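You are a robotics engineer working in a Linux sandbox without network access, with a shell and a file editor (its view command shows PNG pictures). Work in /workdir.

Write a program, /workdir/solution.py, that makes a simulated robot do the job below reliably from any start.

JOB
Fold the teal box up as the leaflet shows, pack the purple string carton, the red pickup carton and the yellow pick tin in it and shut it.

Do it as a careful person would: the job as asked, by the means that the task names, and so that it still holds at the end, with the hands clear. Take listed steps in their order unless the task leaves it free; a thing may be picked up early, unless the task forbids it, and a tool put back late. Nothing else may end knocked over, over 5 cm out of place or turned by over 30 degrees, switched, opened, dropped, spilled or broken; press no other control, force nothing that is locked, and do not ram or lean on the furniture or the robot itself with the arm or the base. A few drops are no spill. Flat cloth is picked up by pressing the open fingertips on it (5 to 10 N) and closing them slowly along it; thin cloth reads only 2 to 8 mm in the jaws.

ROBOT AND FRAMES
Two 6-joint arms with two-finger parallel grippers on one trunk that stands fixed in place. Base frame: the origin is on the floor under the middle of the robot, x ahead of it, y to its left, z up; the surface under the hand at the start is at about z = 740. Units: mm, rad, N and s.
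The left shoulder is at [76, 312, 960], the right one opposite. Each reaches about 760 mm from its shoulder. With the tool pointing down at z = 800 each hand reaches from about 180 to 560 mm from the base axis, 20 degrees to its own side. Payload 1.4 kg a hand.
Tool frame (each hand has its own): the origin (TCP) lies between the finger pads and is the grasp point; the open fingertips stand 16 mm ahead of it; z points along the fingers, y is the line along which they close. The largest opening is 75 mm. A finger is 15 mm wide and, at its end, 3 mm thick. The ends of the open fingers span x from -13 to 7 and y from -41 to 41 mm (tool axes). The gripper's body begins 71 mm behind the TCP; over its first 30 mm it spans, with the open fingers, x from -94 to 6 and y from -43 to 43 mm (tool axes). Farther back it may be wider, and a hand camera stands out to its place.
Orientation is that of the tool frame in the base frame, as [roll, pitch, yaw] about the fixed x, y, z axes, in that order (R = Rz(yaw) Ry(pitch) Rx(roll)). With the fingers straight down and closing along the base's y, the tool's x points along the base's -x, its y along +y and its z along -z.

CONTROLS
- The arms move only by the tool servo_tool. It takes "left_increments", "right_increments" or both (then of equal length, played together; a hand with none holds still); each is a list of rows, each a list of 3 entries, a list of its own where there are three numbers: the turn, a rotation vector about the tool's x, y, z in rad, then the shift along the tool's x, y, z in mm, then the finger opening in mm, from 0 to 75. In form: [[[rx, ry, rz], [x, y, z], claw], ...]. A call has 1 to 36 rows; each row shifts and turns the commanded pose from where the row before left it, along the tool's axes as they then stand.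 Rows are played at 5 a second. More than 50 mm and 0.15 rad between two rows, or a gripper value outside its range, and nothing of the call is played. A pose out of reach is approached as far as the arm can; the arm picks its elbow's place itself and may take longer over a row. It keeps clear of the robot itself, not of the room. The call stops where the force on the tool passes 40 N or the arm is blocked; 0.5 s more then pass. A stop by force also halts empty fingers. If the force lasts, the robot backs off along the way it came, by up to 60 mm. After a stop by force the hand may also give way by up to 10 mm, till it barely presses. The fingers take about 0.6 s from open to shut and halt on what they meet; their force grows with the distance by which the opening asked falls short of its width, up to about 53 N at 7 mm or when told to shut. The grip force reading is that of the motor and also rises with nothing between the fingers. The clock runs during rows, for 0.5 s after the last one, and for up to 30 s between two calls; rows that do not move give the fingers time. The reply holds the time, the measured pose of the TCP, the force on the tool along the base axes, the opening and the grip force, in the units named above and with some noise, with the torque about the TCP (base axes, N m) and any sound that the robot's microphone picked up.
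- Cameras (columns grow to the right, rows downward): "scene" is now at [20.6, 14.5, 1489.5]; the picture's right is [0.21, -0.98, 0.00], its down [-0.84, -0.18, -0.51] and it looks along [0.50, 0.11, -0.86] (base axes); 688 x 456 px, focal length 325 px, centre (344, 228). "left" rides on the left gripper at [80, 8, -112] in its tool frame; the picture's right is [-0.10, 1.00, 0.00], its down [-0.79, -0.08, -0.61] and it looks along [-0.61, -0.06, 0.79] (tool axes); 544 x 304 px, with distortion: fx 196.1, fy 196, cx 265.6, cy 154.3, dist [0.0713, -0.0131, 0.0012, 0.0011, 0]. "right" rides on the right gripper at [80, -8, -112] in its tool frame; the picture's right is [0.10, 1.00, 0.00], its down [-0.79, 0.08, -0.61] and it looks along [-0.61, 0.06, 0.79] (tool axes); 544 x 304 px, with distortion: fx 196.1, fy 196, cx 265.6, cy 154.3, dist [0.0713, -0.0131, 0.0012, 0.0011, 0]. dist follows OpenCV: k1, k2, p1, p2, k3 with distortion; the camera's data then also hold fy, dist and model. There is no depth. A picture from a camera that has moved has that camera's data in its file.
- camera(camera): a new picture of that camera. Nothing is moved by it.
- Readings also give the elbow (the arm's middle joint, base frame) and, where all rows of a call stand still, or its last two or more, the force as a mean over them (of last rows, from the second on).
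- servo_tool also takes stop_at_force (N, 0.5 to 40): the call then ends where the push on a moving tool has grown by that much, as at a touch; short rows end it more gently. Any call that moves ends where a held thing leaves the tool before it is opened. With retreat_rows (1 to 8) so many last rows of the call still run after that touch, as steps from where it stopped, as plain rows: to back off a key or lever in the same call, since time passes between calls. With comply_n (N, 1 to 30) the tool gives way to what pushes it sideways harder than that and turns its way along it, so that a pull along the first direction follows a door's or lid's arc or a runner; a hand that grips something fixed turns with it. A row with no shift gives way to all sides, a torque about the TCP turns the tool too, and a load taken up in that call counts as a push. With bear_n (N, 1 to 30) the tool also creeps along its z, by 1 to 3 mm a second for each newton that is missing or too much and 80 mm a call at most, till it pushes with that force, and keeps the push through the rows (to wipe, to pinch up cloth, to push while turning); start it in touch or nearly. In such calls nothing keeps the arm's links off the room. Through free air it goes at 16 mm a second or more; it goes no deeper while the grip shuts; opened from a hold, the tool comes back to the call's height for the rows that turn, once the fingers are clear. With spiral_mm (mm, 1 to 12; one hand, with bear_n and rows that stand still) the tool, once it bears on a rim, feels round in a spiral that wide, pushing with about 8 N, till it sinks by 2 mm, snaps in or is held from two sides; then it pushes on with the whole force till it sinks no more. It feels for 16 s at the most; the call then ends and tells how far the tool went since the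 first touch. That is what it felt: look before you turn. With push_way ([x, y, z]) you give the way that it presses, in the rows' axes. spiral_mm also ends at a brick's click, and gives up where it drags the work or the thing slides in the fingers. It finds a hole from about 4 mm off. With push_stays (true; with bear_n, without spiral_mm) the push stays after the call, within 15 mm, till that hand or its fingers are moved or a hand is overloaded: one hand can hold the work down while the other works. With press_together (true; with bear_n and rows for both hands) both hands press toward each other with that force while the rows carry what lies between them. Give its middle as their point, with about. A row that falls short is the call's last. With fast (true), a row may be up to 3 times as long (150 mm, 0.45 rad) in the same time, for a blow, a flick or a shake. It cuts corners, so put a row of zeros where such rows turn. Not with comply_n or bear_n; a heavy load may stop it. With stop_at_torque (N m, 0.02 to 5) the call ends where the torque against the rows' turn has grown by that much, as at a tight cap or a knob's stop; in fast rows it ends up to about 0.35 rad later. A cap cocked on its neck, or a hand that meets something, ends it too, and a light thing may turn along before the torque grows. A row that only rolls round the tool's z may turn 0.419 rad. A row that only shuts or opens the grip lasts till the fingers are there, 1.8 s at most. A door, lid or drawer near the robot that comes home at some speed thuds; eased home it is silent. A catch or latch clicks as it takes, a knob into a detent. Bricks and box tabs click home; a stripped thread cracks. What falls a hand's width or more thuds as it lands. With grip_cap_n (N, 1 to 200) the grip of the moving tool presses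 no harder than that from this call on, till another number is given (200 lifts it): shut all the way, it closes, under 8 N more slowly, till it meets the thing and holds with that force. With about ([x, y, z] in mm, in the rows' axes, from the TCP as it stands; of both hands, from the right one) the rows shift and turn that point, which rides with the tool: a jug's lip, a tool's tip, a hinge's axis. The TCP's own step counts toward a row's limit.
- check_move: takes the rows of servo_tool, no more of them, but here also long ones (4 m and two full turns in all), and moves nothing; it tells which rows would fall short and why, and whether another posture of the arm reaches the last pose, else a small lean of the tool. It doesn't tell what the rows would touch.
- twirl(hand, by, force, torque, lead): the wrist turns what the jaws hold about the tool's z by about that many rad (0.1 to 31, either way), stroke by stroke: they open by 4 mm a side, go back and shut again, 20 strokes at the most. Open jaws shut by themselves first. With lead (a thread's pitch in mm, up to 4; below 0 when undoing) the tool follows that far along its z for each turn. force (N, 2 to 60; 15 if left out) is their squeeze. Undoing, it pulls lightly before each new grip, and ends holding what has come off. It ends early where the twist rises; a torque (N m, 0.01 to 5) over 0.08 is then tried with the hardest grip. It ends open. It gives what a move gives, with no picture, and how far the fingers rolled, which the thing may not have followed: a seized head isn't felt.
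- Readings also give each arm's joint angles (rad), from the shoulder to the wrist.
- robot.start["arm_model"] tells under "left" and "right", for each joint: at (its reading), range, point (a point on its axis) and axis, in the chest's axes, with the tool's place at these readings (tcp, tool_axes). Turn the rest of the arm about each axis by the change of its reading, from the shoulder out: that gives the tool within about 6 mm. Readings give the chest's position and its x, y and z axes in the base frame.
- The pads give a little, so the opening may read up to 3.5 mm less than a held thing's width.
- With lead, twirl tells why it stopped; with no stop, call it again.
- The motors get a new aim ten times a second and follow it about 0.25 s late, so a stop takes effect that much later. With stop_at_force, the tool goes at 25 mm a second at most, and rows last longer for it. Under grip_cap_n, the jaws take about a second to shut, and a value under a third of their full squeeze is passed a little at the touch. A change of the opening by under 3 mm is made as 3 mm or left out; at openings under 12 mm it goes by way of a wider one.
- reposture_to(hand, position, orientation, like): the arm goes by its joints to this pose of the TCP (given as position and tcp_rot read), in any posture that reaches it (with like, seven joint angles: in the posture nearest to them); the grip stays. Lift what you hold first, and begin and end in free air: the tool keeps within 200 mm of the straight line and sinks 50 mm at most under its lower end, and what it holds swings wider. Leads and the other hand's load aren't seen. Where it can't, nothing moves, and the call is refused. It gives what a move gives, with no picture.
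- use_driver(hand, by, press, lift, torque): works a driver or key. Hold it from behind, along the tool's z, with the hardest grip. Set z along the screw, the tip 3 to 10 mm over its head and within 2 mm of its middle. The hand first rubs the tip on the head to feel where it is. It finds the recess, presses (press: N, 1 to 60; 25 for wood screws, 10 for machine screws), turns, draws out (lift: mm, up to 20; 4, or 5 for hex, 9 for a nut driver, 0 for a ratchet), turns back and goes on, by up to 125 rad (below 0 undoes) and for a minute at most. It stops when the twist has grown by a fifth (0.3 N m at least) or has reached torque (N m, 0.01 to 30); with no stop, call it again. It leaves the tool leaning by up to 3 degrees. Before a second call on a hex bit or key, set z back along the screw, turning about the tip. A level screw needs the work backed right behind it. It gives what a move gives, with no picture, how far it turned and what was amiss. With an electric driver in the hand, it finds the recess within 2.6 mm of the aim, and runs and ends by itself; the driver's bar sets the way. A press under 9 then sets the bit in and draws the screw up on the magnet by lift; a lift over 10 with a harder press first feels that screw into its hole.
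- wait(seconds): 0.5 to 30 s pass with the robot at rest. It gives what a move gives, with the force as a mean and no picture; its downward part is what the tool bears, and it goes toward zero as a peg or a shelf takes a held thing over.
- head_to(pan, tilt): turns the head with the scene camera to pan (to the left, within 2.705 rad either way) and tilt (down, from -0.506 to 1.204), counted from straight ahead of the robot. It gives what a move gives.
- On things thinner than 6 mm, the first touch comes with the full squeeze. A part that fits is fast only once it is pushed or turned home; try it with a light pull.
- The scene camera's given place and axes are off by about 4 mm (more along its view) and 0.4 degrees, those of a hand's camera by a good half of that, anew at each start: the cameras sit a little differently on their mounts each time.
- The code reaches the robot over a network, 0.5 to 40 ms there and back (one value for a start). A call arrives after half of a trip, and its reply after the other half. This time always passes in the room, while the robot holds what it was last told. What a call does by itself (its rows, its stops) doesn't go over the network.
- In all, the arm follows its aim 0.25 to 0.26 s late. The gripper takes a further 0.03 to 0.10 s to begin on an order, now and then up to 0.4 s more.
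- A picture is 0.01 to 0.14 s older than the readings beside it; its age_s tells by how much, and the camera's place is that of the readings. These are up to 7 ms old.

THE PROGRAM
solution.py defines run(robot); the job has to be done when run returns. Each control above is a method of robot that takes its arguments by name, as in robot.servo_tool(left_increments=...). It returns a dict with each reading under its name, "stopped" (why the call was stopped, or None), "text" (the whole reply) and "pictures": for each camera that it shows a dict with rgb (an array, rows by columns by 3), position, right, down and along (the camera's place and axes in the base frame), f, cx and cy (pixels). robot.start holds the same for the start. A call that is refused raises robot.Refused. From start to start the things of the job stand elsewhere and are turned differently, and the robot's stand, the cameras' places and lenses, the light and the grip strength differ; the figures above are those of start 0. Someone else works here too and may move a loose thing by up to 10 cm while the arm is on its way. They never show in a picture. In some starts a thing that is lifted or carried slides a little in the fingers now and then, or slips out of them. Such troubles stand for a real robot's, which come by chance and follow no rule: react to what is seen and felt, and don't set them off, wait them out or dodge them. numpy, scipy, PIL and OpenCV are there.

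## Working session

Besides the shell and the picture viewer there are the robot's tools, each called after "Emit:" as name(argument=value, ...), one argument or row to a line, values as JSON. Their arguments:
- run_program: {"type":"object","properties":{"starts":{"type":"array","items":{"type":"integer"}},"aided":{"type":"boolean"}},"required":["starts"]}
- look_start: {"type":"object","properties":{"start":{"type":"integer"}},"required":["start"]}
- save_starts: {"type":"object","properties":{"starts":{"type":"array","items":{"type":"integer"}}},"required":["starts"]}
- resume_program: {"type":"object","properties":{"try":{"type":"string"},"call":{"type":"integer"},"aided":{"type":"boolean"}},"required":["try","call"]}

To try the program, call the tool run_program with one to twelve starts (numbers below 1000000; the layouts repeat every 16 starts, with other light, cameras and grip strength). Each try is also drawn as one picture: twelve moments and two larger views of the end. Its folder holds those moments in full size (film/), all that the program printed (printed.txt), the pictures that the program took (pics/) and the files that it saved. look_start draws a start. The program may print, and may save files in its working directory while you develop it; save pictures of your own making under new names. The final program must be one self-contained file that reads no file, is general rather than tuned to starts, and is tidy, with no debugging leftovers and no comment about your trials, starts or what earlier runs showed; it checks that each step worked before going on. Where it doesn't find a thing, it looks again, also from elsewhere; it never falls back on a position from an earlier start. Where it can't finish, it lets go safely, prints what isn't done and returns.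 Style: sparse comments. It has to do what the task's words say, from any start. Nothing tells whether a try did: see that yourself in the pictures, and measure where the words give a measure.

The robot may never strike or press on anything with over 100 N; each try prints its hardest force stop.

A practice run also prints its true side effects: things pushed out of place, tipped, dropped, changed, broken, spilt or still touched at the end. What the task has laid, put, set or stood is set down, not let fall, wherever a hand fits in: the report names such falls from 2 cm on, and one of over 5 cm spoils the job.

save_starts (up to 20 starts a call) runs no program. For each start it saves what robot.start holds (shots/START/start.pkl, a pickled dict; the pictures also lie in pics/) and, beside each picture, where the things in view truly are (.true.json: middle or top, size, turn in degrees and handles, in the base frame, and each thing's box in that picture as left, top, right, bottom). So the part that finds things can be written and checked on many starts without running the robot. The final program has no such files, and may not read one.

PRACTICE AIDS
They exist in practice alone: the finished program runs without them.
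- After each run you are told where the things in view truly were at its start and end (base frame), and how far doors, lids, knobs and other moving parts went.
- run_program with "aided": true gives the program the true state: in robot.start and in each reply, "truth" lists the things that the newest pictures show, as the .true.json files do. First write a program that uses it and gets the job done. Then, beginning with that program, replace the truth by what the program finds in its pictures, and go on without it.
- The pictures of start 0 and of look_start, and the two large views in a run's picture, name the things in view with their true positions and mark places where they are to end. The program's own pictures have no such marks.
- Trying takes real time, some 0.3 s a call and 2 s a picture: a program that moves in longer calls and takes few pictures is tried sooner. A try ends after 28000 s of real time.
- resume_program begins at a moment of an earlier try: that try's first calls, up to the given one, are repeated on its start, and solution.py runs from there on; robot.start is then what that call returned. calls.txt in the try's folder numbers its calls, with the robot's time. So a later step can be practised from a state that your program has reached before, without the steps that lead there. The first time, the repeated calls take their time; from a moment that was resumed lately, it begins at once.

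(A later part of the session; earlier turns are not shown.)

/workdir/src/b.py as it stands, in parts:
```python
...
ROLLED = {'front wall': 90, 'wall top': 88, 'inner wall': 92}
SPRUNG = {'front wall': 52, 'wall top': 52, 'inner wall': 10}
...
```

Emit:
run_program(
  starts=[48,49,51,52,54,55,56,58,60,61,62,63],
  aided=false,
)

```text
start 48: the program ran to its end; ended at 915 s after 355 calls; force stops 0; side effects: none; picture: runs/082_start48/film.png
truly, at the start (base frame, mm): teal box middle [501.0, -110.0, 741.0], turned 166.0 degrees; purple string carton middle [521.0, 194.0, 750.0], turned 102.0 degrees; teal box inside top [500.0, -112.0, 743.0], turned 166.0 degrees; red pickup carton middle [395.0, 248.0, 753.0], turned 86.0 degrees; yellow pick tin middle [615.0, 166.0, 749.0], turned 29.0 degrees; teal box right back ear middle [348.0, -193.0, 741.0], turned to 0.0 degrees (shut 90.0, open 0.0); teal box right side middle [376.0, -79.0, 741.0], turned to 0.0 degrees (shut 90.0, open 0.0); teal box right front ear middle [405.0, 35.0, 741.0], turned to -0.0 degrees (shut 90.0, open 0.0); teal box right lid wing middle [329.0, -309.0, 741.0], turned to 0.0 degrees (shut 90.0, open 0.0); teal box back wall middle [472.0, -225.0, 741.0], turned to -0.0 degrees (shut 90.0, open 0.0); teal box inner wall middle [543.0, 62.0, 741.0], turned to -0.0 degrees (shut 90.0, open 0.0); teal box wall top middle [536.0, 34.0, 741.0], turned to -0.0 degrees (shut 90.0, open 0.0); teal box front wall middle [529.0, 5.0, 741.0], turned to -0.0 degrees (shut 90.0, open 0.0); teal box lid middle [445.0, -334.0, 741.0], turned to 0.0 degrees (shut 90.0, open 0.0); caddy middle [500.0, 440.0, 756.0], turned -90.0 degrees; teal box left back ear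 middle [596.0, -255.0, 741.0], turned to 0.0 degrees (shut 90.0, open 0.0)
truly, at the end (base frame, mm): yellow pick tin middle [389.0, -82.0, 752.0], turned -3.0 degrees; caddy middle [500.0, 440.0, 756.0], turned -90.0 degrees; teal box back wall middle [427.0, -199.0, 768.0], turned to 87.2 degrees (shut 90.0, open 0.0)
truly, parts that move: teal box right back ear turns from 90 (shut) to 0 (open) degrees: 0 at the start, -29.2 to 149.8 on the way, 89.4 at the end; teal box right side turns from 90 (shut) to 0 (open) degrees: 0 at the start, -4.4 to 148.4 on the way, 89.2 at the end; teal box right front ear turns from 90 (shut) to 0 (open) degrees: -0 at the start, -28.8 to 149.3 on the way, 89.6 at the end; teal box right lid wing turns from 90 (shut) to 0 (open) degrees: 0 at the start, -0.9 to 152 on the way, 90.2 at the end; teal box back wall turns from 90 (shut) to 0 (open) degrees: -0 at the start, -1.8 to 90.5 on the way, 87.2 at the end; teal box inner wall turns from 90 (shut) to 0 (open) degrees: -0 at the start, -0 to 108.8 on the way, 98 at the end; teal box wall top turns from 90 (shut) to 0 (open) degrees: -0 at the start, -0 to 97.2 on the way, 81.1 at the end; teal box front wall turns from 90 (shut) to 0 (open) degrees: -0 at the start, -1.2 to 90.6 on the way, 89.6 at the end

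start 49: the program ran to its end; ended at 866 s after 334 calls; force stops 0; side effects: none; picture: runs/082_start49/film.png
truly, at the start (base frame, mm): teal box middle [424.0, -125.0, 741.0], turned -177.0 degrees; purple string carton middle [483.0, 184.0, 750.0], turned -95.0 degrees; teal box inside top [424.0, -127.0, 743.0], turned -177.0 degrees; red pickup carton middle [396.0, 186.0, 753.0], turned -102.0 degrees; yellow pick tin middle [656.0, 148.0, 749.0], turned -2.0 degrees; teal box right side middle [296.0, -132.0, 741.0], turned to -0.0 degrees (shut 90.0, open 0.0); teal box right back ear middle [302.0, -249.0, 741.0], turned to 0.0 degrees (shut 90.0, open 0.0); teal box back wall middle [430.0, -243.0, 741.0], turned to -0.0 degrees (shut 90.0, open 0.0); teal box right front ear middle [290.0, -14.0, 741.0], turned to -0.0 degrees (shut 90.0, open 0.0); teal box front wall middle [418.0, -7.0, 741.0], turned to -0.0 degrees (shut 90.0, open 0.0); teal box wall top middle [416.0, 23.0, 741.0], turned to -0.0 degrees (shut 90.0, open 0.0); teal box left side middle [552.0, -118.0, 741.0], turned to 0.0 degrees (shut 90.0, open 0.0); teal box lid middle [436.0, -356.0, 741.0], turned to 0.0 degrees (shut 90.0, open 0.0); teal box right lid wing middle [318.0, -366.0, 741.0], turned to 0.0 degrees (shut 90.0, open 0.0); teal box left back ear middle [558.0, -236.0, 741.0], turned to 0.0 degrees (shut 90.0, open 0.0); teal box inner wall middle [415.0, 52.0, 741.0], turned to -0.0 degrees (shut 90.0, open 0.0)
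truly, at the end (base frame, mm): yellow pick tin middle [378.0, -109.0, 752.0], turned -4.0 degrees; caddy middle [500.0, 440.0, 756.0], turned -90.0 degrees
truly, parts that move: teal box right side turns from 90 (shut) to 0 (open) degrees: -0 at the start, -5.1 to 147.5 on the way, 89.2 at the end; teal box right back ear turns from 90 (shut) to 0 (open) degrees: 0 at the start, -30.7 to 149.3 on the way, 89.8 at the end; teal box back wall turns from 90 (shut) to 0 (open) degrees: -0 at the start, -1.9 to 90.5 on the way, 90.3 at the end; teal box right front ear turns from 90 (shut) to 0 (open) degrees: -0 at the start, -30.8 to 148.9 on the way, 89.6 at the end; teal box front wall turns from 90 (shut) to 0 (open) degrees: -0 at the start, -2.3 to 90.6 on the way, 89.6 at the end; teal box wall top turns from 90 (shut) to 0 (open) degrees: -0 at the start, -0 to 97.8 on the way, 82.8 at the end; teal box left side turns from 90 (shut) to 0 (open) degrees: 0 at the start, 0 to 149.8 on the way, 89.2 at the end; teal box lid turns from 90 (shut) to 0 (open) degrees: 0 at the start, -1.2 to 88 on the way, 88 at the end

start 51: the program ran to its end; ended at 906 s after 350 calls; force stops 0; side effects: none; picture: runs/082_start51/film.png
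truly, at the start (base frame, mm): teal box middle [361.0, -186.0, 741.0], turned 174.0 degrees; purple string carton middle [429.0, 146.0, 750.0], turned 104.0 degrees; teal box inside top [361.0, -188.0, 743.0], turned 174.0 degrees; red pickup carton middle [255.0, 42.0, 753.0], turned 66.0 degrees; yellow pick tin middle [274.0, 173.0, 749.0], turned 62.0 degrees; teal box front wall middle [373.0, -68.0, 741.0], turned to -0.0 degrees (shut 90.0, open 0.0); teal box right side middle [234.0, -173.0, 741.0], turned to 0.0 degrees (shut 90.0, open 0.0); teal box back wall middle [349.0, -304.0, 741.0], turned to -0.0 degrees (shut 90.0, open 0.0); teal box left side middle [489.0, -199.0, 741.0], turned to 0.0 degrees (shut 90.0, open 0.0); teal box wall top middle [377.0, -39.0, 741.0], turned to -0.0 degrees (shut 90.0, open 0.0); teal box right front ear middle [246.0, -56.0, 741.0], turned to -0.0 degrees (shut 90.0, open 0.0); teal box right back ear middle [222.0, -290.0, 741.0], turned to 0.0 degrees (shut 90.0, open 0.0); teal box inner wall middle [380.0, -9.0, 741.0], turned to -0.0 degrees (shut 90.0, open 0.0); teal box left front ear middle [501.0, -82.0, 741.0], turned to -0.0 degrees (shut 90.0, open 0.0); teal box left back ear middle [476.0, -316.0, 741.0], turned to 0.0 degrees (shut 90.0, open 0.0); teal box lid middle [337.0, -416.0, 741.0], turned to 0.0 degrees (shut 90.0, open 0.0)
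truly, at the end (base frame, mm): teal box middle [425.0, -133.0, 741.0], turned 176.0 degrees; purple string carton middle [418.0, -184.0, 753.0], turned 176.0 degrees; red pickup carton middle [462.0, -110.0, 756.0], turned 175.0 degrees; yellow pick tin middle [375.0, -107.0, 752.0], turned 176.0 degrees; caddy middle [400.0, 340.0, 756.0], turned -90.0 degrees; teal box right back ear middle [346.0, -216.0, 768.0], turned to 89.4 degrees (shut 90.0, open 0.0); teal box back wall middle [418.0, -226.0, 768.0], turned to 87.5 degrees (shut 90.0, open 0.0); teal box left back ear middle [491.0, -227.0, 768.0], turned to 89.5 degrees (shut 90.0, open 0.0)
truly, parts that move: teal box front wall turns from 90 (shut) to 0 (open) degrees: -0 at the start, -1.6 to 90.6 on the way, 89.5 at the end; teal box right side turns from 90 (shut) to 0 (open) degrees: 0 at the start, -5 to 146.7 on the way, 89.4 at the end; teal box back wall turns from 90 (shut) to 0 (open) degrees: -0 at the start, -1.1 to 90.5 on the way, 87.5 at the end; teal box left side turns from 90 (shut) to 0 (open) degrees: 0 at the start, 0 to 149.6 on the way, 89.7 at the end; teal box wall top turns from 90 (shut) to 0 (open) degrees: -0 at the start, -0 to 97.3 on the way, 86.3 at the end; teal box right front ear turns from 90 (shut) to 0 (open) degrees: -0 at the start, -27.9 to 149.2 on the way, 89.6 at the end; teal box right back ear turns from 90 (shut) to 0 (open) degrees: 0 at the start, -27.9 to 148.8 on the way, 89.4 at the end; teal box inner wall turns from 90 (shut) to 0 (open) degrees: -0 at the start, -0 to 109.2 on the way, 92.9 at the end

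start 52: the program ran to its end; ended at 956 s after 371 calls; force stops 0; side effects: none; picture: runs/082_start52/film.png
truly, at the start (base frame, mm): teal box middle [490.0, -215.0, 741.0], turned 159.0 degrees; purple string carton middle [501.0, 70.0, 750.0], turned 39.0 degrees; teal box inside top [490.0, -217.0, 743.0], turned 159.0 degrees; red pickup carton middle [354.0, 7.0, 753.0], turned -75.0 degrees; yellow pick tin middle [645.0, 39.0, 749.0], turned 64.0 degrees; teal box right side middle [371.0, -169.0, 741.0], turned to 0.0 degrees (shut 90.0, open 0.0); teal box right back ear middle [328.0, -278.0, 741.0], turned to 0.0 degrees (shut 90.0, open 0.0); teal box right front ear middle [413.0, -59.0, 741.0], turned to -0.0 degrees (shut 90.0, open 0.0); teal box back wall middle [447.0, -325.0, 741.0], turned to -0.0 degrees (shut 90.0, open 0.0); teal box right lid wing middle [295.0, -391.0, 741.0], turned to 0.0 degrees (shut 90.0, open 0.0); teal box front wall middle [533.0, -105.0, 741.0], turned to -0.0 degrees (shut 90.0, open 0.0); teal box lid middle [406.0, -431.0, 741.0], turned to 0.0 degrees (shut 90.0, open 0.0); teal box wall top middle [544.0, -77.0, 741.0], turned to -0.0 degrees (shut 90.0, open 0.0); teal box inner wall middle [555.0, -50.0, 741.0], turned to -0.0 degrees (shut 90.0, open 0.0); teal box left side middle [610.0, -262.0, 741.0], turned to 0.0 degrees (shut 90.0, open 0.0); teal box left back ear middle [567.0, -371.0, 741.0], turned to 0.0 degrees (shut 90.0, open 0.0)
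truly, at the end (base frame, mm): yellow pick tin middle [378.0, -103.0, 752.0], turned 86.0 degrees; teal box back wall middle [416.0, -220.0, 768.0], turned to 87.3 degrees (shut 90.0, open 0.0); caddy middle [500.0, 290.0, 756.0], turned -90.0 degrees
truly, parts that move: teal box right side turns from 90 (shut) to 0 (open) degrees: 0 at the start, -3.9 to 148 on the way, 89.1 at the end; teal box right back ear turns from 90 (shut) to 0 (open) degrees: 0 at the start, -27.9 to 148.7 on the way, 89.4 at the end; teal box right front ear turns from 90 (shut) to 0 (open) degrees: -0 at the start, -27.8 to 148.9 on the way, 89.6 at the end; teal box back wall turns from 90 (shut) to 0 (open) degrees: -0 at the start, -2 to 90.5 on the way, 87.3 at the end; teal box right lid wing turns from 90 (shut) to 0 (open) degrees: 0 at the start, 0 to 153.4 on the way, 91 at the end; teal box front wall turns from 90 (shut) to 0 (open) degrees: -0 at the start, -2.3 to 90.6 on the way, 89.5 at the end; teal box lid turns from 90 (shut) to 0 (open) degrees: 0 at the start, -1.1 to 89 on the way, 89 at the end; teal box wall top turns from 90 (shut) to 0 (open) degrees: -0 at the start, -0 to 97.5 on the way, 80.9 at the end

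start 54: the program ran to its end; ended at 938 s after 360 calls; force stops 0; side effects: none; picture: runs/082_start54/film.png
truly, at the start (base frame, mm): teal box middle [343.0, -217.0, 741.0], turned -172.0 degrees; purple string carton middle [590.0, 100.0, 750.0], turned -137.0 degrees; teal box inside top [343.0, -219.0, 743.0], turned -172.0 degrees; red pickup carton middle [430.0, 142.0, 753.0], turned 91.0 degrees; yellow pick tin middle [475.0, 29.0, 749.0], turned 32.0 degrees; teal box front wall middle [327.0, -100.0, 741.0], turned to -0.0 degrees (shut 90.0, open 0.0); teal box left side middle [470.0, -200.0, 741.0], turned to 0.0 degrees (shut 90.0, open 0.0); teal box right side middle [216.0, -234.0, 741.0], turned to 0.0 degrees (shut 90.0, open 0.0); teal box wall top middle [323.0, -70.0, 741.0], turned to -0.0 degrees (shut 90.0, open 0.0); teal box back wall middle [358.0, -335.0, 741.0], turned to -0.0 degrees (shut 90.0, open 0.0); teal box inner wall middle [319.0, -41.0, 741.0], turned to -0.0 degrees (shut 90.0, open 0.0); teal box left front ear middle [454.0, -84.0, 741.0], turned to -0.0 degrees (shut 90.0, open 0.0); teal box right front ear middle [200.0, -118.0, 741.0], turned to -0.0 degrees (shut 90.0, open 0.0); teal box left back ear middle [485.0, -317.0, 741.0], turned to 0.0 degrees (shut 90.0, open 0.0); teal box right back ear middle [231.0, -351.0, 741.0], turned to 0.0 degrees (shut 90.0, open 0.0); teal box lid middle [373.0, -447.0, 741.0], turned to 0.0 degrees (shut 90.0, open 0.0)
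truly, at the end (base frame, mm): teal box middle [419.0, -120.0, 741.0], turned 176.0 degrees; red pickup carton middle [459.0, -98.0, 756.0], turned 175.0 degrees; yellow pick tin middle [376.0, -94.0, 752.0], turned -5.0 degrees; caddy middle [400.0, 340.0, 756.0], turned -90.0 degrees; teal box back wall middle [412.0, -213.0, 768.0], turned to 87.4 degrees (shut 90.0, open 0.0)
truly, parts that move: teal box front wall turns from 90 (shut) to 0 (open) degrees: -0 at the start, -2.9 to 90.6 on the way, 89.5 at the end; teal box left side turns from 90 (shut) to 0 (open) degrees: 0 at the start, 0 to 149.9 on the way, 89.2 at the end; teal box right side turns from 90 (shut) to 0 (open) degrees: 0 at the start, -6 to 147 on the way, 89.2 at the end; teal box wall top turns from 90 (shut) to 0 (open) degrees: -0 at the start, -0 to 98.4 on the way, 81.6 at the end; teal box back wall turns from 90 (shut) to 0 (open) degrees: -0 at the start, -1.7 to 90.5 on the way, 87.4 at the end; teal box inner wall turns from 90 (shut) to 0 (open) degrees: -0 at the start, -0 to 109.4 on the way, 97.6 at the end; teal box left front ear turns from 90 (shut) to 0 (open) degrees: -0 at the start, -35.8 to 150.6 on the way, 89.6 at the end; teal box right front ear turns from 90 (shut) to 0 (open) degrees: -0 at the start, -26.2 to 149 on the way, 89.6 at the end

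start 55: the program ran to its end; ended at 921 s after 347 calls; force stops 0; side effects: none; picture: runs/082_start55/film.png
truly, at the start (base frame, mm): teal box middle [412.0, -72.0, 741.0], turned 179.0 degrees; purple string carton middle [459.0, 192.0, 750.0], turned 60.0 degrees; teal box inside top [412.0, -74.0, 743.0], turned 179.0 degrees; red pickup carton middle [355.0, 230.0, 753.0], turned 75.0 degrees; yellow pick tin middle [587.0, 154.0, 749.0], turned -84.0 degrees; teal box right side middle [283.0, -71.0, 741.0], turned to 0.0 degrees (shut 90.0, open 0.0); teal box right front ear middle [285.0, 47.0, 741.0], turned to -0.0 degrees (shut 90.0, open 0.0); teal box right back ear middle [283.0, -188.0, 741.0], turned to 0.0 degrees (shut 90.0, open 0.0); teal box front wall middle [413.0, 46.0, 741.0], turned to -0.0 degrees (shut 90.0, open 0.0); teal box inner wall middle [413.0, 106.0, 741.0], turned to -0.0 degrees (shut 90.0, open 0.0); teal box wall top middle [413.0, 76.0, 741.0], turned to -0.0 degrees (shut 90.0, open 0.0); teal box back wall middle [411.0, -190.0, 741.0], turned to -0.0 degrees (shut 90.0, open 0.0); teal box right lid wing middle [292.0, -306.0, 741.0], turned to 0.0 degrees (shut 90.0, open 0.0); teal box left side middle [540.0, -73.0, 741.0], turned to 0.0 degrees (shut 90.0, open 0.0); teal box lid middle [410.0, -303.0, 741.0], turned to 0.0 degrees (shut 90.0, open 0.0); teal box left front ear middle [541.0, 45.0, 741.0], turned to -0.0 degrees (shut 90.0, open 0.0)
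truly, at the end (base frame, mm): yellow pick tin middle [372.0, -93.0, 752.0], turned -3.0 degrees; caddy middle [450.0, 440.0, 756.0], turned -90.0 degrees; teal box right back ear middle [343.0, -202.0, 768.0], turned to 89.5 degrees (shut 90.0, open 0.0); teal box back wall middle [415.0, -211.0, 768.0], turned to 87.5 degrees (shut 90.0, open 0.0)
truly, parts that move: teal box right side turns from 90 (shut) to 0 (open) degrees: 0 at the start, -4.5 to 147.2 on the way, 89.9 at the end; teal box right front ear turns from 90 (shut) to 0 (open) degrees: -0 at the start, -26.6 to 149.5 on the way, 89.6 at the end; teal box right back ear turns from 90 (shut) to 0 (open) degrees: 0 at the start, -27 to 149.5 on the way, 89.5 at the end; teal box front wall turns from 90 (shut) to 0 (open) degrees: -0 at the start, -0.8 to 90.6 on the way, 89.5 at the end; teal box inner wall turns from 90 (shut) to 0 (open) degrees: -0 at the start, -0 to 109.7 on the way, 94.5 at the end; teal box wall top turns from 90 (shut) to 0 (open) degrees: -0 at the start, -0 to 98.3 on the way, 84.7 at the end; teal box back wall turns from 90 (shut) to 0 (open) degrees: -0 at the start, -2.7 to 90.5 on the way, 87.5 at the end; teal box right lid wing turns from 90 (shut) to 0 (open) degrees: 0 at the start, 0 to 153.1 on the way, 90.8 at the end

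start 56: the program ran to its end; ended at 950 s after 365 calls; force stops 0; side effects: none; picture: runs/082_start56/film.png
truly, at the start (base frame, mm): teal box middle [491.0, -193.0, 741.0], turned -165.0 degrees; purple string carton middle [517.0, 121.0, 750.0], turned -96.0 degrees; teal box inside top [492.0, -195.0, 743.0], turned -165.0 degrees; red pickup carton middle [403.0, 125.0, 753.0], turned -91.0 degrees; yellow pick tin middle [664.0, 6.0, 749.0], turned 178.0 degrees; teal box right front ear middle [337.0, -114.0, 741.0], turned to -0.0 degrees (shut 90.0, open 0.0); teal box right side middle [368.0, -227.0, 741.0], turned to 0.0 degrees (shut 90.0, open 0.0); teal box front wall middle [460.0, -79.0, 741.0], turned to -0.0 degrees (shut 90.0, open 0.0); teal box wall top middle [452.0, -50.0, 741.0], turned to -0.0 degrees (shut 90.0, open 0.0); teal box inner wall middle [444.0, -22.0, 741.0], turned to -0.0 degrees (shut 90.0, open 0.0); teal box right back ear middle [399.0, -341.0, 741.0], turned to 0.0 degrees (shut 90.0, open 0.0); teal box back wall middle [523.0, -307.0, 741.0], turned to -0.0 degrees (shut 90.0, open 0.0); teal box left front ear middle [583.0, -46.0, 741.0], turned to -0.0 degrees (shut 90.0, open 0.0); caddy middle [550.0, 340.0, 756.0], turned -90.0 degrees; teal box left side middle [615.0, -159.0, 741.0], turned to 0.0 degrees (shut 90.0, open 0.0); teal box right lid wing middle [440.0, -451.0, 741.0], turned to 0.0 degrees (shut 90.0, open 0.0)
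truly, at the end (base frame, mm): teal box middle [430.0, -119.0, 741.0], turned 176.0 degrees; purple string carton middle [424.0, -168.0, 753.0], turned -5.0 degrees; red pickup carton middle [469.0, -95.0, 756.0], turned -4.0 degrees; yellow pick tin middle [382.0, -91.0, 752.0], turned 177.0 degrees; teal box right back ear middle [351.0, -202.0, 768.0], turned to 89.8 degrees (shut 90.0, open 0.0); teal box back wall middle [423.0, -211.0, 768.0], turned to 90.2 degrees (shut 90.0, open 0.0); caddy middle [550.0, 340.0, 756.0], turned -90.0 degrees
truly, parts that move: teal box right front ear turns from 90 (shut) to 0 (open) degrees: -0 at the start, -27.8 to 149.4 on the way, 89.6 at the end; teal box right side turns from 90 (shut) to 0 (open) degrees: 0 at the start, -4.2 to 147.8 on the way, 89.2 at the end; teal box front wall turns from 90 (shut) to 0 (open) degrees: -0 at the start, -0.6 to 90.6 on the way, 89.5 at the end; teal box wall top turns from 90 (shut) to 0 (open) degrees: -0 at the start, -0 to 98.2 on the way, 84.3 at the end; teal box inner wall turns from 90 (shut) to 0 (open) degrees: -0 at the start, -1.8 to 110.2 on the way, 94.9 at the end; teal box right back ear turns from 90 (shut) to 0 (open) degrees: 0 at the start, -27.8 to 149.4 on the way, 89.8 at the end; teal box back wall turns from 90 (shut) to 0 (open) degrees: -0 at the start, -2 to 90.5 on the way, 90.2 at the end; teal box left front ear turns from 90 (shut) to 0 (open) degrees: -0 at the start, -33.5 to 149.2 on the way, 89.6 at the end

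start 58: the program ran to its end; ended at 880 s after 338 calls; force stops 0; side effects: none; picture: runs/082_start58/film.png
truly, at the start (base frame, mm): teal box middle [467.0, -91.0, 741.0], turned 157.0 degrees; purple string carton middle [458.0, 285.0, 750.0], turned 90.0 degrees; teal box inside top [466.0, -92.0, 743.0], turned 157.0 degrees; red pickup carton middle [363.0, 221.0, 753.0], turned -100.0 degrees; yellow pick tin middle [609.0, 233.0, 749.0], turned 47.0 degrees; teal box right back ear middle [303.0, -148.0, 741.0], turned to 0.0 degrees (shut 90.0, open 0.0); teal box right side middle [349.0, -40.0, 741.0], turned to 0.0 degrees (shut 90.0, open 0.0); teal box back wall middle [420.0, -199.0, 741.0], turned to -0.0 degrees (shut 90.0, open 0.0); teal box right lid wing middle [266.0, -260.0, 741.0], turned to 0.0 degrees (shut 90.0, open 0.0); teal box right front ear middle [395.0, 68.0, 741.0], turned to -0.0 degrees (shut 90.0, open 0.0); teal box lid middle [376.0, -303.0, 741.0], turned to -0.0 degrees (shut 90.0, open 0.0); teal box front wall middle [513.0, 18.0, 741.0], turned to -0.0 degrees (shut 90.0, open 0.0); teal box wall top middle [525.0, 46.0, 741.0], turned to -0.0 degrees (shut 90.0, open 0.0); teal box left back ear middle [538.0, -249.0, 741.0], turned to 0.0 degrees (shut 90.0, open 0.0); teal box left side middle [585.0, -141.0, 741.0], turned to 0.0 degrees (shut 90.0, open 0.0); teal box inner wall middle [537.0, 73.0, 741.0], turned to -0.0 degrees (shut 90.0, open 0.0)
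truly, at the end (base frame, mm): yellow pick tin middle [375.0, -93.0, 752.0], turned -4.0 degrees; caddy middle [500.0, 490.0, 756.0], turned -90.0 degrees
truly, parts that move: teal box right back ear turns from 90 (shut) to 0 (open) degrees: 0 at the start, -25.8 to 149.3 on the way, 89.6 at the end; teal box right side turns from 90 (shut) to 0 (open) degrees: 0 at the start, -4.2 to 145.5 on the way, 89.2 at the end; teal box back wall turns from 90 (shut) to 0 (open) degrees: -0 at the start, -2.9 to 90.5 on the way, 89.5 at the end; teal box right lid wing turns from 90 (shut) to 0 (open) degrees: 0 at the start, -1 to 151.8 on the way, 89.7 at the end; teal box right front ear turns from 90 (shut) to 0 (open) degrees: -0 at the start, -25.9 to 148.7 on the way, 89.6 at the end; teal box lid turns from 90 (shut) to 0 (open) degrees: -0 at the start, -1.8 to 89.4 on the way, 89.4 at the end; teal box front wall turns from 90 (shut) to 0 (open) degrees: -0 at the start, -2.2 to 90.6 on the way, 89.5 at the end; teal box wall top turns from 90 (shut) to 0 (open) degrees: -0 at the start, -0 to 96.9 on the way, 82.3 at the end

start 60: the program ran to its end; ended at 839 s after 321 calls; force stops 0; side effects: none; picture: runs/082_start60/film.png
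truly, at the start (base frame, mm): teal box middle [385.0, -103.0, 741.0], turned 175.0 degrees; purple string carton middle [433.0, 239.0, 750.0], turned 83.0 degrees; teal box inside top [385.0, -105.0, 743.0], turned 175.0 degrees; red pickup carton middle [308.0, 204.0, 753.0], turned 78.0 degrees; yellow pick tin middle [551.0, 214.0, 749.0], turned -179.0 degrees; teal box right side middle [257.0, -93.0, 741.0], turned to 0.0 degrees (shut 90.0, open 0.0); teal box right back ear middle [248.0, -210.0, 741.0], turned to 0.0 degrees (shut 90.0, open 0.0); teal box back wall middle [375.0, -221.0, 741.0], turned to -0.0 degrees (shut 90.0, open 0.0); teal box right front ear middle [266.0, 25.0, 741.0], turned to -0.0 degrees (shut 90.0, open 0.0); teal box front wall middle [394.0, 15.0, 741.0], turned to -0.0 degrees (shut 90.0, open 0.0); teal box wall top middle [396.0, 45.0, 741.0], turned to -0.0 degrees (shut 90.0, open 0.0); teal box inner wall middle [399.0, 74.0, 741.0], turned to -0.0 degrees (shut 90.0, open 0.0); teal box left side middle [512.0, -113.0, 741.0], turned to 0.0 degrees (shut 90.0, open 0.0); teal box left back ear middle [503.0, -230.0, 741.0], turned to 0.0 degrees (shut 90.0, open 0.0); teal box left front ear middle [522.0, 4.0, 741.0], turned to -0.0 degrees (shut 90.0, open 0.0); teal box right lid wing middle [249.0, -327.0, 741.0], turned to 0.0 degrees (shut 90.0, open 0.0)
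truly, at the end (base frame, mm): yellow pick tin middle [370.0, -102.0, 752.0], turned 176.0 degrees; caddy middle [450.0, 440.0, 756.0], turned -90.0 degrees; teal box back wall middle [415.0, -219.0, 768.0], turned to 87.4 degrees (shut 90.0, open 0.0)
truly, parts that move: teal box right side turns from 90 (shut) to 0 (open) degrees: 0 at the start, -4.3 to 144.7 on the way, 89.2 at the end; teal box right back ear turns from 90 (shut) to 0 (open) degrees: 0 at the start, -19.9 to 149.7 on the way, 89.4 at the end; teal box back wall turns from 90 (shut) to 0 (open) degrees: -0 at the start, -1.6 to 90.5 on the way, 87.4 at the end; teal box right front ear turns from 90 (shut) to 0 (open) degrees: -0 at the start, -19.7 to 148.9 on the way, 89.6 at the end; teal box front wall turns from 90 (shut) to 0 (open) degrees: -0 at the start, -1.9 to 90.6 on the way, 89.5 at the end; teal box wall top turns from 90 (shut) to 0 (open) degrees: -0 at the start, -0 to 97.8 on the way, 87.6 at the end; teal box inner wall turns from 90 (shut) to 0 (open) degrees: -0 at the start, -0.6 to 109.5 on the way, 91.6 at the end; teal box left side turns from 90 (shut) to 0 (open) degrees: 0 at the start, 0 to 149.8 on the way, 89.7 at the end

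start 61: the program ran to its end; ended at 884 s after 337 calls; force stops 0; side effects: none; picture: runs/082_start61/film.png
truly, at the start (base frame, mm): teal box middle [426.0, -109.0, 741.0], turned 176.0 degrees; purple string carton middle [493.0, 240.0, 750.0], turned 107.0 degrees; teal box inside top [426.0, -111.0, 743.0], turned 176.0 degrees; red pickup carton middle [368.0, 161.0, 753.0], turned 169.0 degrees; yellow pick tin middle [606.0, 185.0, 749.0], turned 130.0 degrees; teal box right side middle [298.0, -100.0, 741.0], turned to 0.0 degrees (shut 90.0, open 0.0); teal box right front ear middle [307.0, 17.0, 741.0], turned to -0.0 degrees (shut 90.0, open 0.0); teal box right back ear middle [291.0, -218.0, 741.0], turned to 0.0 degrees (shut 90.0, open 0.0); teal box front wall middle [435.0, 9.0, 741.0], turned to -0.0 degrees (shut 90.0, open 0.0); teal box wall top middle [437.0, 39.0, 741.0], turned to -0.0 degrees (shut 90.0, open 0.0); teal box back wall middle [418.0, -227.0, 741.0], turned to -0.0 degrees (shut 90.0, open 0.0); teal box inner wall middle [439.0, 68.0, 741.0], turned to -0.0 degrees (shut 90.0, open 0.0); teal box left side middle [554.0, -118.0, 741.0], turned to 0.0 degrees (shut 90.0, open 0.0); teal box left front ear middle [562.0, -1.0, 741.0], turned to -0.0 degrees (shut 90.0, open 0.0); teal box right lid wing middle [293.0, -335.0, 741.0], turned to 0.0 degrees (shut 90.0, open 0.0); teal box left back ear middle [546.0, -235.0, 741.0], turned to 0.0 degrees (shut 90.0, open 0.0)
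truly, at the end (base frame, mm): purple string carton middle [421.0, -166.0, 753.0], turned 176.0 degrees; yellow pick tin middle [380.0, -89.0, 752.0], turned 176.0 degrees; caddy middle [450.0, 440.0, 756.0], turned -90.0 degrees; teal box back wall middle [418.0, -210.0, 768.0], turned to 87.5 degrees (shut 90.0, open 0.0)
truly, parts that move: teal box right side turns from 90 (shut) to 0 (open) degrees: 0 at the start, -3.9 to 148 on the way, 89.9 at the end; teal box right front ear turns from 90 (shut) to 0 (open) degrees: -0 at the start, -27.8 to 149 on the way, 89.6 at the end; teal box right back ear turns from 90 (shut) to 0 (open) degrees: 0 at the start, -27.8 to 149 on the way, 89.5 at the end; teal box front wall turns from 90 (shut) to 0 (open) degrees: -0 at the start, -0.5 to 90.6 on the way, 89.5 at the end; teal box wall top turns from 90 (shut) to 0 (open) degrees: -0 at the start, -0 to 98 on the way, 86.8 at the end; teal box back wall turns from 90 (shut) to 0 (open) degrees: -0 at the start, -1.9 to 90.5 on the way, 87.5 at the end; teal box inner wall turns from 90 (shut) to 0 (open) degrees: -0 at the start, -0 to 108.8 on the way, 92.4 at the end; teal box left side turns from 90 (shut) to 0 (open) degrees: 0 at the start, 0 to 150.3 on the way, 89.9 at the end

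start 62: the program ran to its end; ended at 870 s after 333 calls; force stops 0; side effects: none; picture: runs/082_start62/film.png
truly, at the start (base frame, mm): teal box middle [467.0, -186.0, 741.0], turned 176.0 degrees; purple string carton middle [396.0, 158.0, 750.0], turned -78.0 degrees; teal box inside top [467.0, -187.0, 743.0], turned 176.0 degrees; red pickup carton middle [311.0, 123.0, 753.0], turned -86.0 degrees; yellow pick tin middle [525.0, 174.0, 749.0], turned 151.0 degrees; teal box right side middle [339.0, -176.0, 741.0], turned to 0.0 degrees (shut 90.0, open 0.0); teal box right back ear middle [331.0, -294.0, 741.0], turned to 0.0 degrees (shut 90.0, open 0.0); teal box right front ear middle [348.0, -59.0, 741.0], turned to -0.0 degrees (shut 90.0, open 0.0); teal box back wall middle [458.0, -304.0, 741.0], turned to -0.0 degrees (shut 90.0, open 0.0); teal box front wall middle [476.0, -68.0, 741.0], turned to -0.0 degrees (shut 90.0, open 0.0); teal box wall top middle [478.0, -38.0, 741.0], turned to -0.0 degrees (shut 90.0, open 0.0); teal box inner wall middle [480.0, -9.0, 741.0], turned to -0.0 degrees (shut 90.0, open 0.0); teal box right lid wing middle [332.0, -411.0, 741.0], turned to 0.0 degrees (shut 90.0, open 0.0); teal box left side middle [595.0, -195.0, 741.0], turned to 0.0 degrees (shut 90.0, open 0.0); teal box lid middle [450.0, -416.0, 741.0], turned to 0.0 degrees (shut 90.0, open 0.0); teal box left back ear middle [586.0, -312.0, 741.0], turned to 0.0 degrees (shut 90.0, open 0.0)
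truly, at the end (base frame, mm): teal box middle [418.0, -119.0, 741.0], turned 176.0 degrees; purple string carton middle [405.0, -171.0, 753.0], turned -4.0 degrees; yellow pick tin middle [371.0, -94.0, 752.0], turned 176.0 degrees; caddy middle [450.0, 390.0, 756.0], turned -90.0 degrees; teal box back wall middle [410.0, -212.0, 768.0], turned to 87.3 degrees (shut 90.0, open 0.0)
truly, parts that move: teal box right side turns from 90 (shut) to 0 (open) degrees: 0 at the start, -3.8 to 147.5 on the way, 89.9 at the end; teal box right back ear turns from 90 (shut) to 0 (open) degrees: 0 at the start, -27.8 to 149.5 on the way, 89.5 at the end; teal box right front ear turns from 90 (shut) to 0 (open) degrees: -0 at the start, -27.8 to 148.7 on the way, 89.6 at the end; teal box back wall turns from 90 (shut) to 0 (open) degrees: -0 at the start, -1.6 to 90.5 on the way, 87.3 at the end; teal box front wall turns from 90 (shut) to 0 (open) degrees: -0 at the start, -0.3 to 90.6 on the way, 89.5 at the end; teal box wall top turns from 90 (shut) to 0 (open) degrees: -0 at the start, -0 to 98.3 on the way, 88 at the end; teal box inner wall turns from 90 (shut) to 0 (open) degrees: -0 at the start, -0 to 109.1 on the way, 91.2 at the end; teal box right lid wing turns from 90 (shut) to 0 (open) degrees: 0 at the start, 0 to 152.9 on the way, 90.7 at the end

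start 63: the program ran to its end; ended at 874 s after 348 calls; force stops 0; side effects: none; picture: runs/082_start63/film.png
truly, at the start (base frame, mm): teal box middle [472.0, -116.0, 741.0], turned 174.0 degrees; purple string carton middle [491.0, 149.0, 750.0], turned 21.0 degrees; teal box inside top [472.0, -118.0, 743.0], turned 174.0 degrees; red pickup carton middle [362.0, 146.0, 753.0], turned -67.0 degrees; yellow pick tin middle [636.0, 211.0, 749.0], turned -49.0 degrees; teal box right side middle [344.0, -104.0, 741.0], turned to 0.0 degrees (shut 90.0, open 0.0); teal box right back ear middle [333.0, -221.0, 741.0], turned to 0.0 degrees (shut 90.0, open 0.0); teal box right front ear middle [356.0, 13.0, 741.0], turned to -0.0 degrees (shut 90.0, open 0.0); teal box back wall middle [460.0, -234.0, 741.0], turned to -0.0 degrees (shut 90.0, open 0.0); teal box front wall middle [483.0, 2.0, 741.0], turned to -0.0 degrees (shut 90.0, open 0.0); teal box wall top middle [486.0, 31.0, 741.0], turned to -0.0 degrees (shut 90.0, open 0.0); teal box right lid wing middle [332.0, -338.0, 741.0], turned to 0.0 degrees (shut 90.0, open 0.0); teal box inner wall middle [489.0, 61.0, 741.0], turned to -0.0 degrees (shut 90.0, open 0.0); teal box lid middle [449.0, -346.0, 741.0], turned to 0.0 degrees (shut 90.0, open 0.0); teal box left side middle [599.0, -129.0, 741.0], turned to 0.0 degrees (shut 90.0, open 0.0); teal box left back ear middle [588.0, -246.0, 741.0], turned to 0.0 degrees (shut 90.0, open 0.0)
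truly, at the end (base frame, mm): purple string carton middle [427.0, -170.0, 753.0], turned -4.0 degrees; yellow pick tin middle [377.0, -93.0, 752.0], turned -5.0 degrees; caddy middle [500.0, 390.0, 756.0], turned -90.0 degrees; teal box back wall middle [423.0, -209.0, 768.0], turned to 87.7 degrees (shut 90.0, open 0.0)
truly, parts that move: teal box right side turns from 90 (shut) to 0 (open) degrees: 0 at the start, -7.1 to 147.3 on the way, 89.9 at the end; teal box right back ear turns from 90 (shut) to 0 (open) degrees: 0 at the start, -27.4 to 149.2 on the way, 89.5 at the end; teal box right front ear turns from 90 (shut) to 0 (open) degrees: -0 at the start, -27.1 to 149 on the way, 89.6 at the end; teal box back wall turns from 90 (shut) to 0 (open) degrees: -0 at the start, -1.9 to 90.5 on the way, 87.7 at the end; teal box front wall turns from 90 (shut) to 0 (open) degrees: -0 at the start, -2.2 to 90.6 on the way, 89.5 at the end; teal box wall top turns from 90 (shut) to 0 (open) degrees: -0 at the start, -0 to 98.2 on the way, 84.3 at the end; teal box right lid wing turns from 90 (shut) to 0 (open) degrees: 0 at the start, 0 to 152.8 on the way, 90.6 at the end; teal box inner wall turns from 90 (shut) to 0 (open) degrees: -0 at the start, -1.3 to 112.4 on the way, 94.9 at the end
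```

```bash
cd /workdir; for d in $(ls -d runs/* | tail -12); do echo "== $d"; grep -E "SETBACK|GAVE|END|Traceback|Error" $d/log.txt | cut -c1-160; done
```

```text
== runs/082_start48
END 26 | call 355 clock 915.2 
== runs/082_start49
  SETBACK Setback('the red pickup carton is not where it was') ['pack', 'pack', 'require'] 
END 26 | call 334 clock 866.3 
== runs/082_start51
  SETBACK Setback('the yellow pick tin is not where it was') ['pack', 'pack', 'require'] 
END 26 | call 350 clock 906.1 
== runs/082_start52
  SETBACK Setback('the yellow pick tin is not where it was') ['pack', 'pack', 'require'] 
END 26 | call 371 clock 956.0 
== runs/082_start54
END 26 | call 360 clock 938.5 
== runs/082_start55
  SETBACK Setback('the red pickup carton is not where it was') ['pack', 'pack', 'require'] 
END 26 | call 347 clock 921.2 
== runs/082_start56
  SETBACK Setback('the yellow pick tin does not lie well inside') ['pack', 'pack', 'require'] 
END 26 | call 365 clock 950.3 
== runs/082_start58
END 26 | call 338 clock 880.0 
== runs/082_start60
END 26 | call 321 clock 838.7 
== runs/082_start61
END 26 | call 337 clock 883.6 
== runs/082_start62
END 26 | call 333 clock 870.0 
== runs/082_start63
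END 26 | call 348 clock 874.1 
```

```bash
cd /workdir; mkdir -p /tmp/src_082; cp src/* /tmp/src_082/
ls runs/082_start48 runs/082_start48/film; python3 -c "
from PIL import Image
print(Image.open('runs/082_start48/film.png').size)"; for s in 49 51 52 55 56; do echo == $s; awk '/STEP 22/,0' runs/082_start$s/log.txt | grep -E "STEP|SETBACK|CHECK|EXAMINE|transfer|RECOVER|!" | cut -c1-150; done | head -120
```

```text
runs/082_start48:
calls.txt
film
film.png
log.txt
pics
printed.txt
shots.pkl
solution.py
steps.pkl

runs/082_start48/film:
00_0s.png
01_64s.png
02_162s.png
03_249s.png
04_393s.png
05_475s.png
06_620s.png
07_722s.png
08_764s.png
09_802s.png
10_868s.png
11_915s.png
(1280, 1000)
== 49
STEP 22 pack the purple string carton | call 264 clock 701.1 real 1594
    720 transfer l [-31.8 299.1   5.1] err [ 0.8 -3.3 -1.9] F [-2.2 -0.6  0.7] w 53.7
    724 transfer l [ -3.2 -50.1  73.2] err [-2.9  0.8 -5.1] F [-3.7  2.7 -0.8] w 53.7
    726 transfer l [ -3.4 -51.9   9.7] err [-3.2 -0.9 -0.5] F [ 3.9 -2.8 -0.8] w 53.7
    728 transfer l [ -3.1 -51.6   8.8] err [-3.  -0.7 -1.4] F [-1.2  2.1  0.4] w 63.8
    729 transfer l [ -1.9 -52.4  71.5] err [-1.8 -1.4 -6.7] F [ 5.2 -4.  -1.8] w 63.8
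  CHECK pur True [  4.5 -54.5 180.1]
STEP 23 pack the red pickup carton | call 277 clock 734.3 real 1637
  SETBACK Setback('the red pickup carton is not where it was') ['pack', 'pack', 'require'] 
  RECOVER
  CHECK pur True [  4.4 -54.4   0.1]
    767 transfer l [-102.7  212.1    5.4] err [ 1.  -1.4 -1.6] F [0.7 0.4 1. ] w 45.8
    771 transfer l [38.1 25.6 72.5] err [-3.4 -0.3 -5.9] F [-3.4  2.9 -1. ] w 45.8
    773 transfer l [39.2 23.8  9.5] err [-2.5 -2.1 -0.8] F [-0.2 -0.2  0.5] w 45.8
    774 transfer l [40.2 23.   9.4] err [-1.6 -2.8 -0.8] F [ 1.4 -1.3  0.4] w 55.9
    776 transfer l [40.2 23.1 70.6] err [-1.6 -2.8 -7.6] F [-0.8  0.5 -0.9] w 55.9
  CHECK red True [ 36.4  22.8 178.9]
STEP 24 pack the yellow pick tin | call 298 clock 780.8 real 1702
    794 transfer l [143.3 327.    5.1] err [ 1.5 -3.2 -1.8] F [3.8 0.4 0.9] w 45.5
    798 transfer l [-53.   22.9  71.3] err [-1.7 -1.2 -6.9] F [ 1.6 -0.1 -0.8] w 45.5
    800 transfer l [-51.1  20.4  11.3] err [-0.1 -3.5  1.2] F [0.1 0.1 2.5] w 45.5
    801 transfer l [-51.4  20.8  10.2] err [-0.4 -3.1  0.1] F [-1.2  1.6  0.7] w 55.4
    803 transfer l [-52.3  23.4  71.2] err [-1.  -0.6 -7. ] F [-4.4  3.4 -2.6] w 55.4
  CHECK yel True [-45.3  20.6   8.1]
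STEP 25 shut the lid | call 310 clock 808.0 real 1738
== 51
STEP 22 pack the purple string carton | call 281 clock 736.9 real 1617
    756 transfer l [-71.7 251.2   7.5] err [0.4 1.2 0.5] F [ 4.8  1.5 -0.5] w 53.6
    760 transfer l [ -1.2 -45.5  77. ] err [-0.8  5.5 -1.4] F [ 5.3 -5.5  0.2] w 53.6
    762 transfer l [ -1.6 -50.8  10.1] err [-1.5  0.2 -0.2] F [-8.9 10.1  1.6] w 53.6
    764 transfer l [ -0.2 -50.3   9.3] err [-0.1  0.7 -0.9] F [-1.5  1.2 -0.6] w 63.6
    765 transfer l [ -0.2 -49.2  73.2] err [-0.   1.7 -5.1] F [-1.8  1.7 -2.3] w 63.6
  CHECK pur True [ -0.2 -52.9   0.5]
STEP 23 pack the red pickup carton | call 294 clock 770.5 real 1661
    784 transfer l [-199.6   88.8    7.9] err [ 0.4 -0.7  1. ] F [-0.4  0.2  0.1] w 45.9
    789 transfer l [39.1 28.6 74.1] err [-2.6  2.5 -4.3] F [-3.9  2.6 -1. ] w 45.9
    791 transfer l [41.  26.9  9.7] err [-0.8  0.9 -0.6] F [-1.5  1.5  0.9] w 45.9
    792 transfer l [41.  26.8  9.7] err [-0.8  0.8 -0.6] F [-0.9  1.2  1. ] w 55.9
    794 transfer l [42.6 26.6 73.4] err [ 0.8  0.5 -4.9] F [-5.4  3.6 -2.2] w 55.9
  CHECK red True [ 37.5  26.  177.9]
STEP 24 pack the yellow pick tin | call 306 clock 798.6 real 1700
  SETBACK Setback('the yellow pick tin is not where it was') ['pack', 'pack', 'require'] 
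  RECOVER
  CHECK pur True [ -0.2 -52.9   0.7]
  CHECK red True [37.5 25.9 -2.2]
    833 transfer l [-196.2  139.7    8. ] err [1.8 0.5 1.1] F [-1.6 -0.5  0.4] w 45.5
    838 transfer l [-50.7  25.5  78.5] err [0.3 1.6 0.3] F [-6.6  4.8  0. ] w 45.5
    841 transfer l [-49.8  24.4  10.6] err [1.3 0.5 0.3] F [-6.9  4.8  2.2] w 45.5
    842 transfer l [-50.5  23.4  10.6] err [ 0.6 -0.6  0.4] F [-1.2  1.7  1.1] w 55.5
    844 transfer l [-52.9  24.5  74.2] err [-1.7  0.3 -4.1] F [-2.4  1.2 -2.5] w 55.5
  CHECK yel True [-51.6  22.3  -1.1]
STEP 25 shut the lid | call 328 clock 849.2 real 1770
== 52
STEP 22 pack the purple string carton | call 283 clock 744.7 real 1681
    763 transfer l [  3.1 270.5   7.8] err [ 1.1 -1.5  0.8] F [ 1.4 -0.8  0.4] w 53.9
    767 transfer l [ -1.5 -48.8  74.8] err [-1.5  2.  -3.5] F [-2.5  2.6 -0.5] w 53.9
    769 transfer l [  1.7 -50.3  11.6] err [1.7 0.7 1.4] F [ 2.  -2.4  1.5] w 53.9
    770 transfer l [  2.5 -50.7  11.4] err [2.4 0.4 1.2] F [-0.4 -0.1  0.9] w 63.8
    772 transfer l [  0.8 -49.8  73.1] err [ 0.8  1.  -5.2] F [-7.5  5.8 -2.6] w 63.8
  CHECK pur True [  9.1 -52.8   1.7]
STEP 23 pack the red pickup carton | call 296 clock 777.8 real 1725
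  EXAMINE #76 red [-102.3  155.6    9.3] yaw 132 tilt 0 pitch 0
    814 transfer l [-100.8  152.6   11.3] err [ 1.3 -3.   2.2] F [-0.9 -0.1  0.3] w 45.9
    817 transfer l [-41.1 273.5  88.9] err [-3.7  0.3 -4. ] F [-2.4 -0.  -2. ] w 45.9
    819 transfer l [-39.4 271.5  12.5] err [-2.2 -1.7 -0.4] F [0.4 1.  0.7] w 45.9
    821 transfer l [-39.4 271.4  12.6] err [-2.1 -1.7 -0.3] F [-0.2  0.6  0.5] w 55.9
    822 transfer l [-67.2 272.4 102. ] err [-2.5 -2.1 -3.6] F [ 5.5  0.4 -1.7] w 55.9
    838 transfer l [-44.3 268.1   8.3] err [ 0.9 -1.4  1.3] F [0.6 0.7 0.6] w 45.8
    842 transfer l [38.8 26.7 77.4] err [-3.   0.7 -0.8] F [-4.5  3.  -2.1] w 45.8
    844 transfer l [39.6 26.1 13.1] err [-2.2  0.1  2.9] F [ 1.8 -0.3  0.7] w 45.8
    846 transfer l [42.3 25.3 12.2] err [ 0.2 -0.6  2.1] F [ 8.5 -5.8 -0.8] w 55.8
    847 transfer l [38.7 27.5 72.7] err [-3.1  1.4 -5.5] F [-3.4  2.3 -0.9] w 55.8
  CHECK red True [ 43.5  25.7 180.1]
STEP 24 pack the yellow pick tin | call 326 clock 853.3 real 1823
  SETBACK Setback('the yellow pick tin is not where it was') ['pack', 'pack', 'require'] 
  RECOVER
  CHECK pur True [  9.3 -52.7 181.8]
  CHECK red True [ 43.6  25.7 180.1]
    881 transfer l [136.8 400.   10.1] err [-1.1  0.2  3.1] F [-0.5  0.6  1.1] w 59.5
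    886 transfer l [-50.7  23.1  78.3] err [-2.7 -0.9  0.1] F [-6.8  6.  -0.2] w 59.5
    888 transfer l [-48.   22.3  13.1] err [-0.  -1.6  2.9] F [-0.9  0.1  0.7] w 59.5
    890 transfer l [-47.4  22.2  13. ] err [ 0.5 -1.7  2.8] F [-0.1 -0.7  1.4] w 69.6
    891 transfer l [-49.9  22.9  73.2] err [-1.9 -1.2 -5. ] F [ 5.9 -4.6 -3.6] w 69.6
  CHECK yel True [-44.   20.1  90. ]
STEP 25 shut the lid | call 347 clock 896.8 real 1884
== 55
STEP 22 pack the purple string carton | call 279 clock 754.6 real 1628
    772 transfer l [-53.9 318.2  10. ] err [1.5 0.1 3.1] F [-1.9 -0.1  0.2] w 53.7
    777 transfer l [ -0.5 -47.7  76.4] err [-0.5  3.2 -1.9] F [-3.4  1.6 -0.4] w 53.7
    779 transfer l [  1.3 -48.7  12.6] err [1.3 2.3 2.4] F [-0.  -0.9  0.7] w 53.7
    780 transfer l [  2.  -49.8  12.8] err [2.  1.3 2.6] F [-1.5  1.2  0.6] w 63.9
    782 transfer l [  0.9 -48.8  73.4] err [ 1.   2.  -4.8] F [-3.6  4.2 -3.3] w 63.9
  CHECK pur True [  6.2 -51.4 180.4]
STEP 23 pack the red pickup carton | call 292 clock 787.1 real 1672
  SETBACK Setback('the red pickup carton is not where it was') ['pack', 'pack', 'require'] 
  RECOVER
  CHECK pur True [  6.1 -51.6 180. ]
    820 transfer l [-162.5  223.4    6.7] err [ 1.5  0.6 -0.3] F [ 0.5  0.5 -0.4] w 45.9
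    824 transfer l [39.9 28.9 75.6] err [-2.   2.9 -2.7] F [-4.4  2.7 -1.6] w 45.9
    826 transfer l [40.9 26.8 13. ] err [-1.   0.9  2.8] F [-1.7  1.9  1.4] w 45.9
    828 transfer l [42.2 25.9 13.7] err [0.3 0.  3.5] F [-0.3  0.1  0.7] w 55.8
    829 transfer l [44.5 27.  74.6] err [ 2.5  1.  -3.6] F [ 4.3 -2.1 -1.7] w 55.8
  CHECK red True [ 40.6  26.1 179.1]
STEP 24 pack the yellow pick tin | call 313 clock 834.4 real 1737
    850 transfer l [ 79.5 325.7   7.2] err [1.1 2.5 0.2] F [-4.2 -1.2  0. ] w 45.6
    854 transfer l [-51.1  23.9  77.5] err [-0.1 -0.  -0.6] F [-2.   1.1 -0.4] w 45.6
    856 transfer l [-50.2  23.4  13.2] err [ 0.8 -0.5  3. ] F [ 0.2 -1.   1.4] w 45.6
    858 transfer l [-50.3  23.3  13.2] err [ 0.8 -0.6  3. ] F [-0.2 -0.5  0.3] w 55.5
    859 transfer l [-50.7  24.8  75.2] err [ 0.4  0.8 -2.9] F [ 0.1  1.7 -2.1] w 55.5
  CHECK yel True [-53.6  21.4  -0.7]
STEP 25 shut the lid | call 325 clock 864.4 real 1774
== 56
STEP 22 pack the purple string carton | call 263 clock 703.2 real 1536
    724 transfer l [ -5.3 265.    7.7] err [-0.   1.9  0.7] F [2.8 1.1 0.2] w 53.6
    728 transfer l [ -1.9 -49.7  75.7] err [-1.8  1.3 -2.5] F [ 5.  -4.1 -0.3] w 53.6
    730 transfer l [ -1.7 -49.7  10.4] err [-1.6  1.3  0.2] F [ 0.2 -0.2  0.3] w 53.6
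    731 transfer l [ -1.2 -50.1  10.7] err [-1.1  1.   0.5] F [-2.2  2.7  0.2] w 63.6
    733 transfer l [ -0.5 -48.2  71.2] err [-0.4  2.7 -7. ] F [-10.9   8.5  -0.8] w 63.6
  CHECK pur True [ -0.9 -50.8  -0.3]
```

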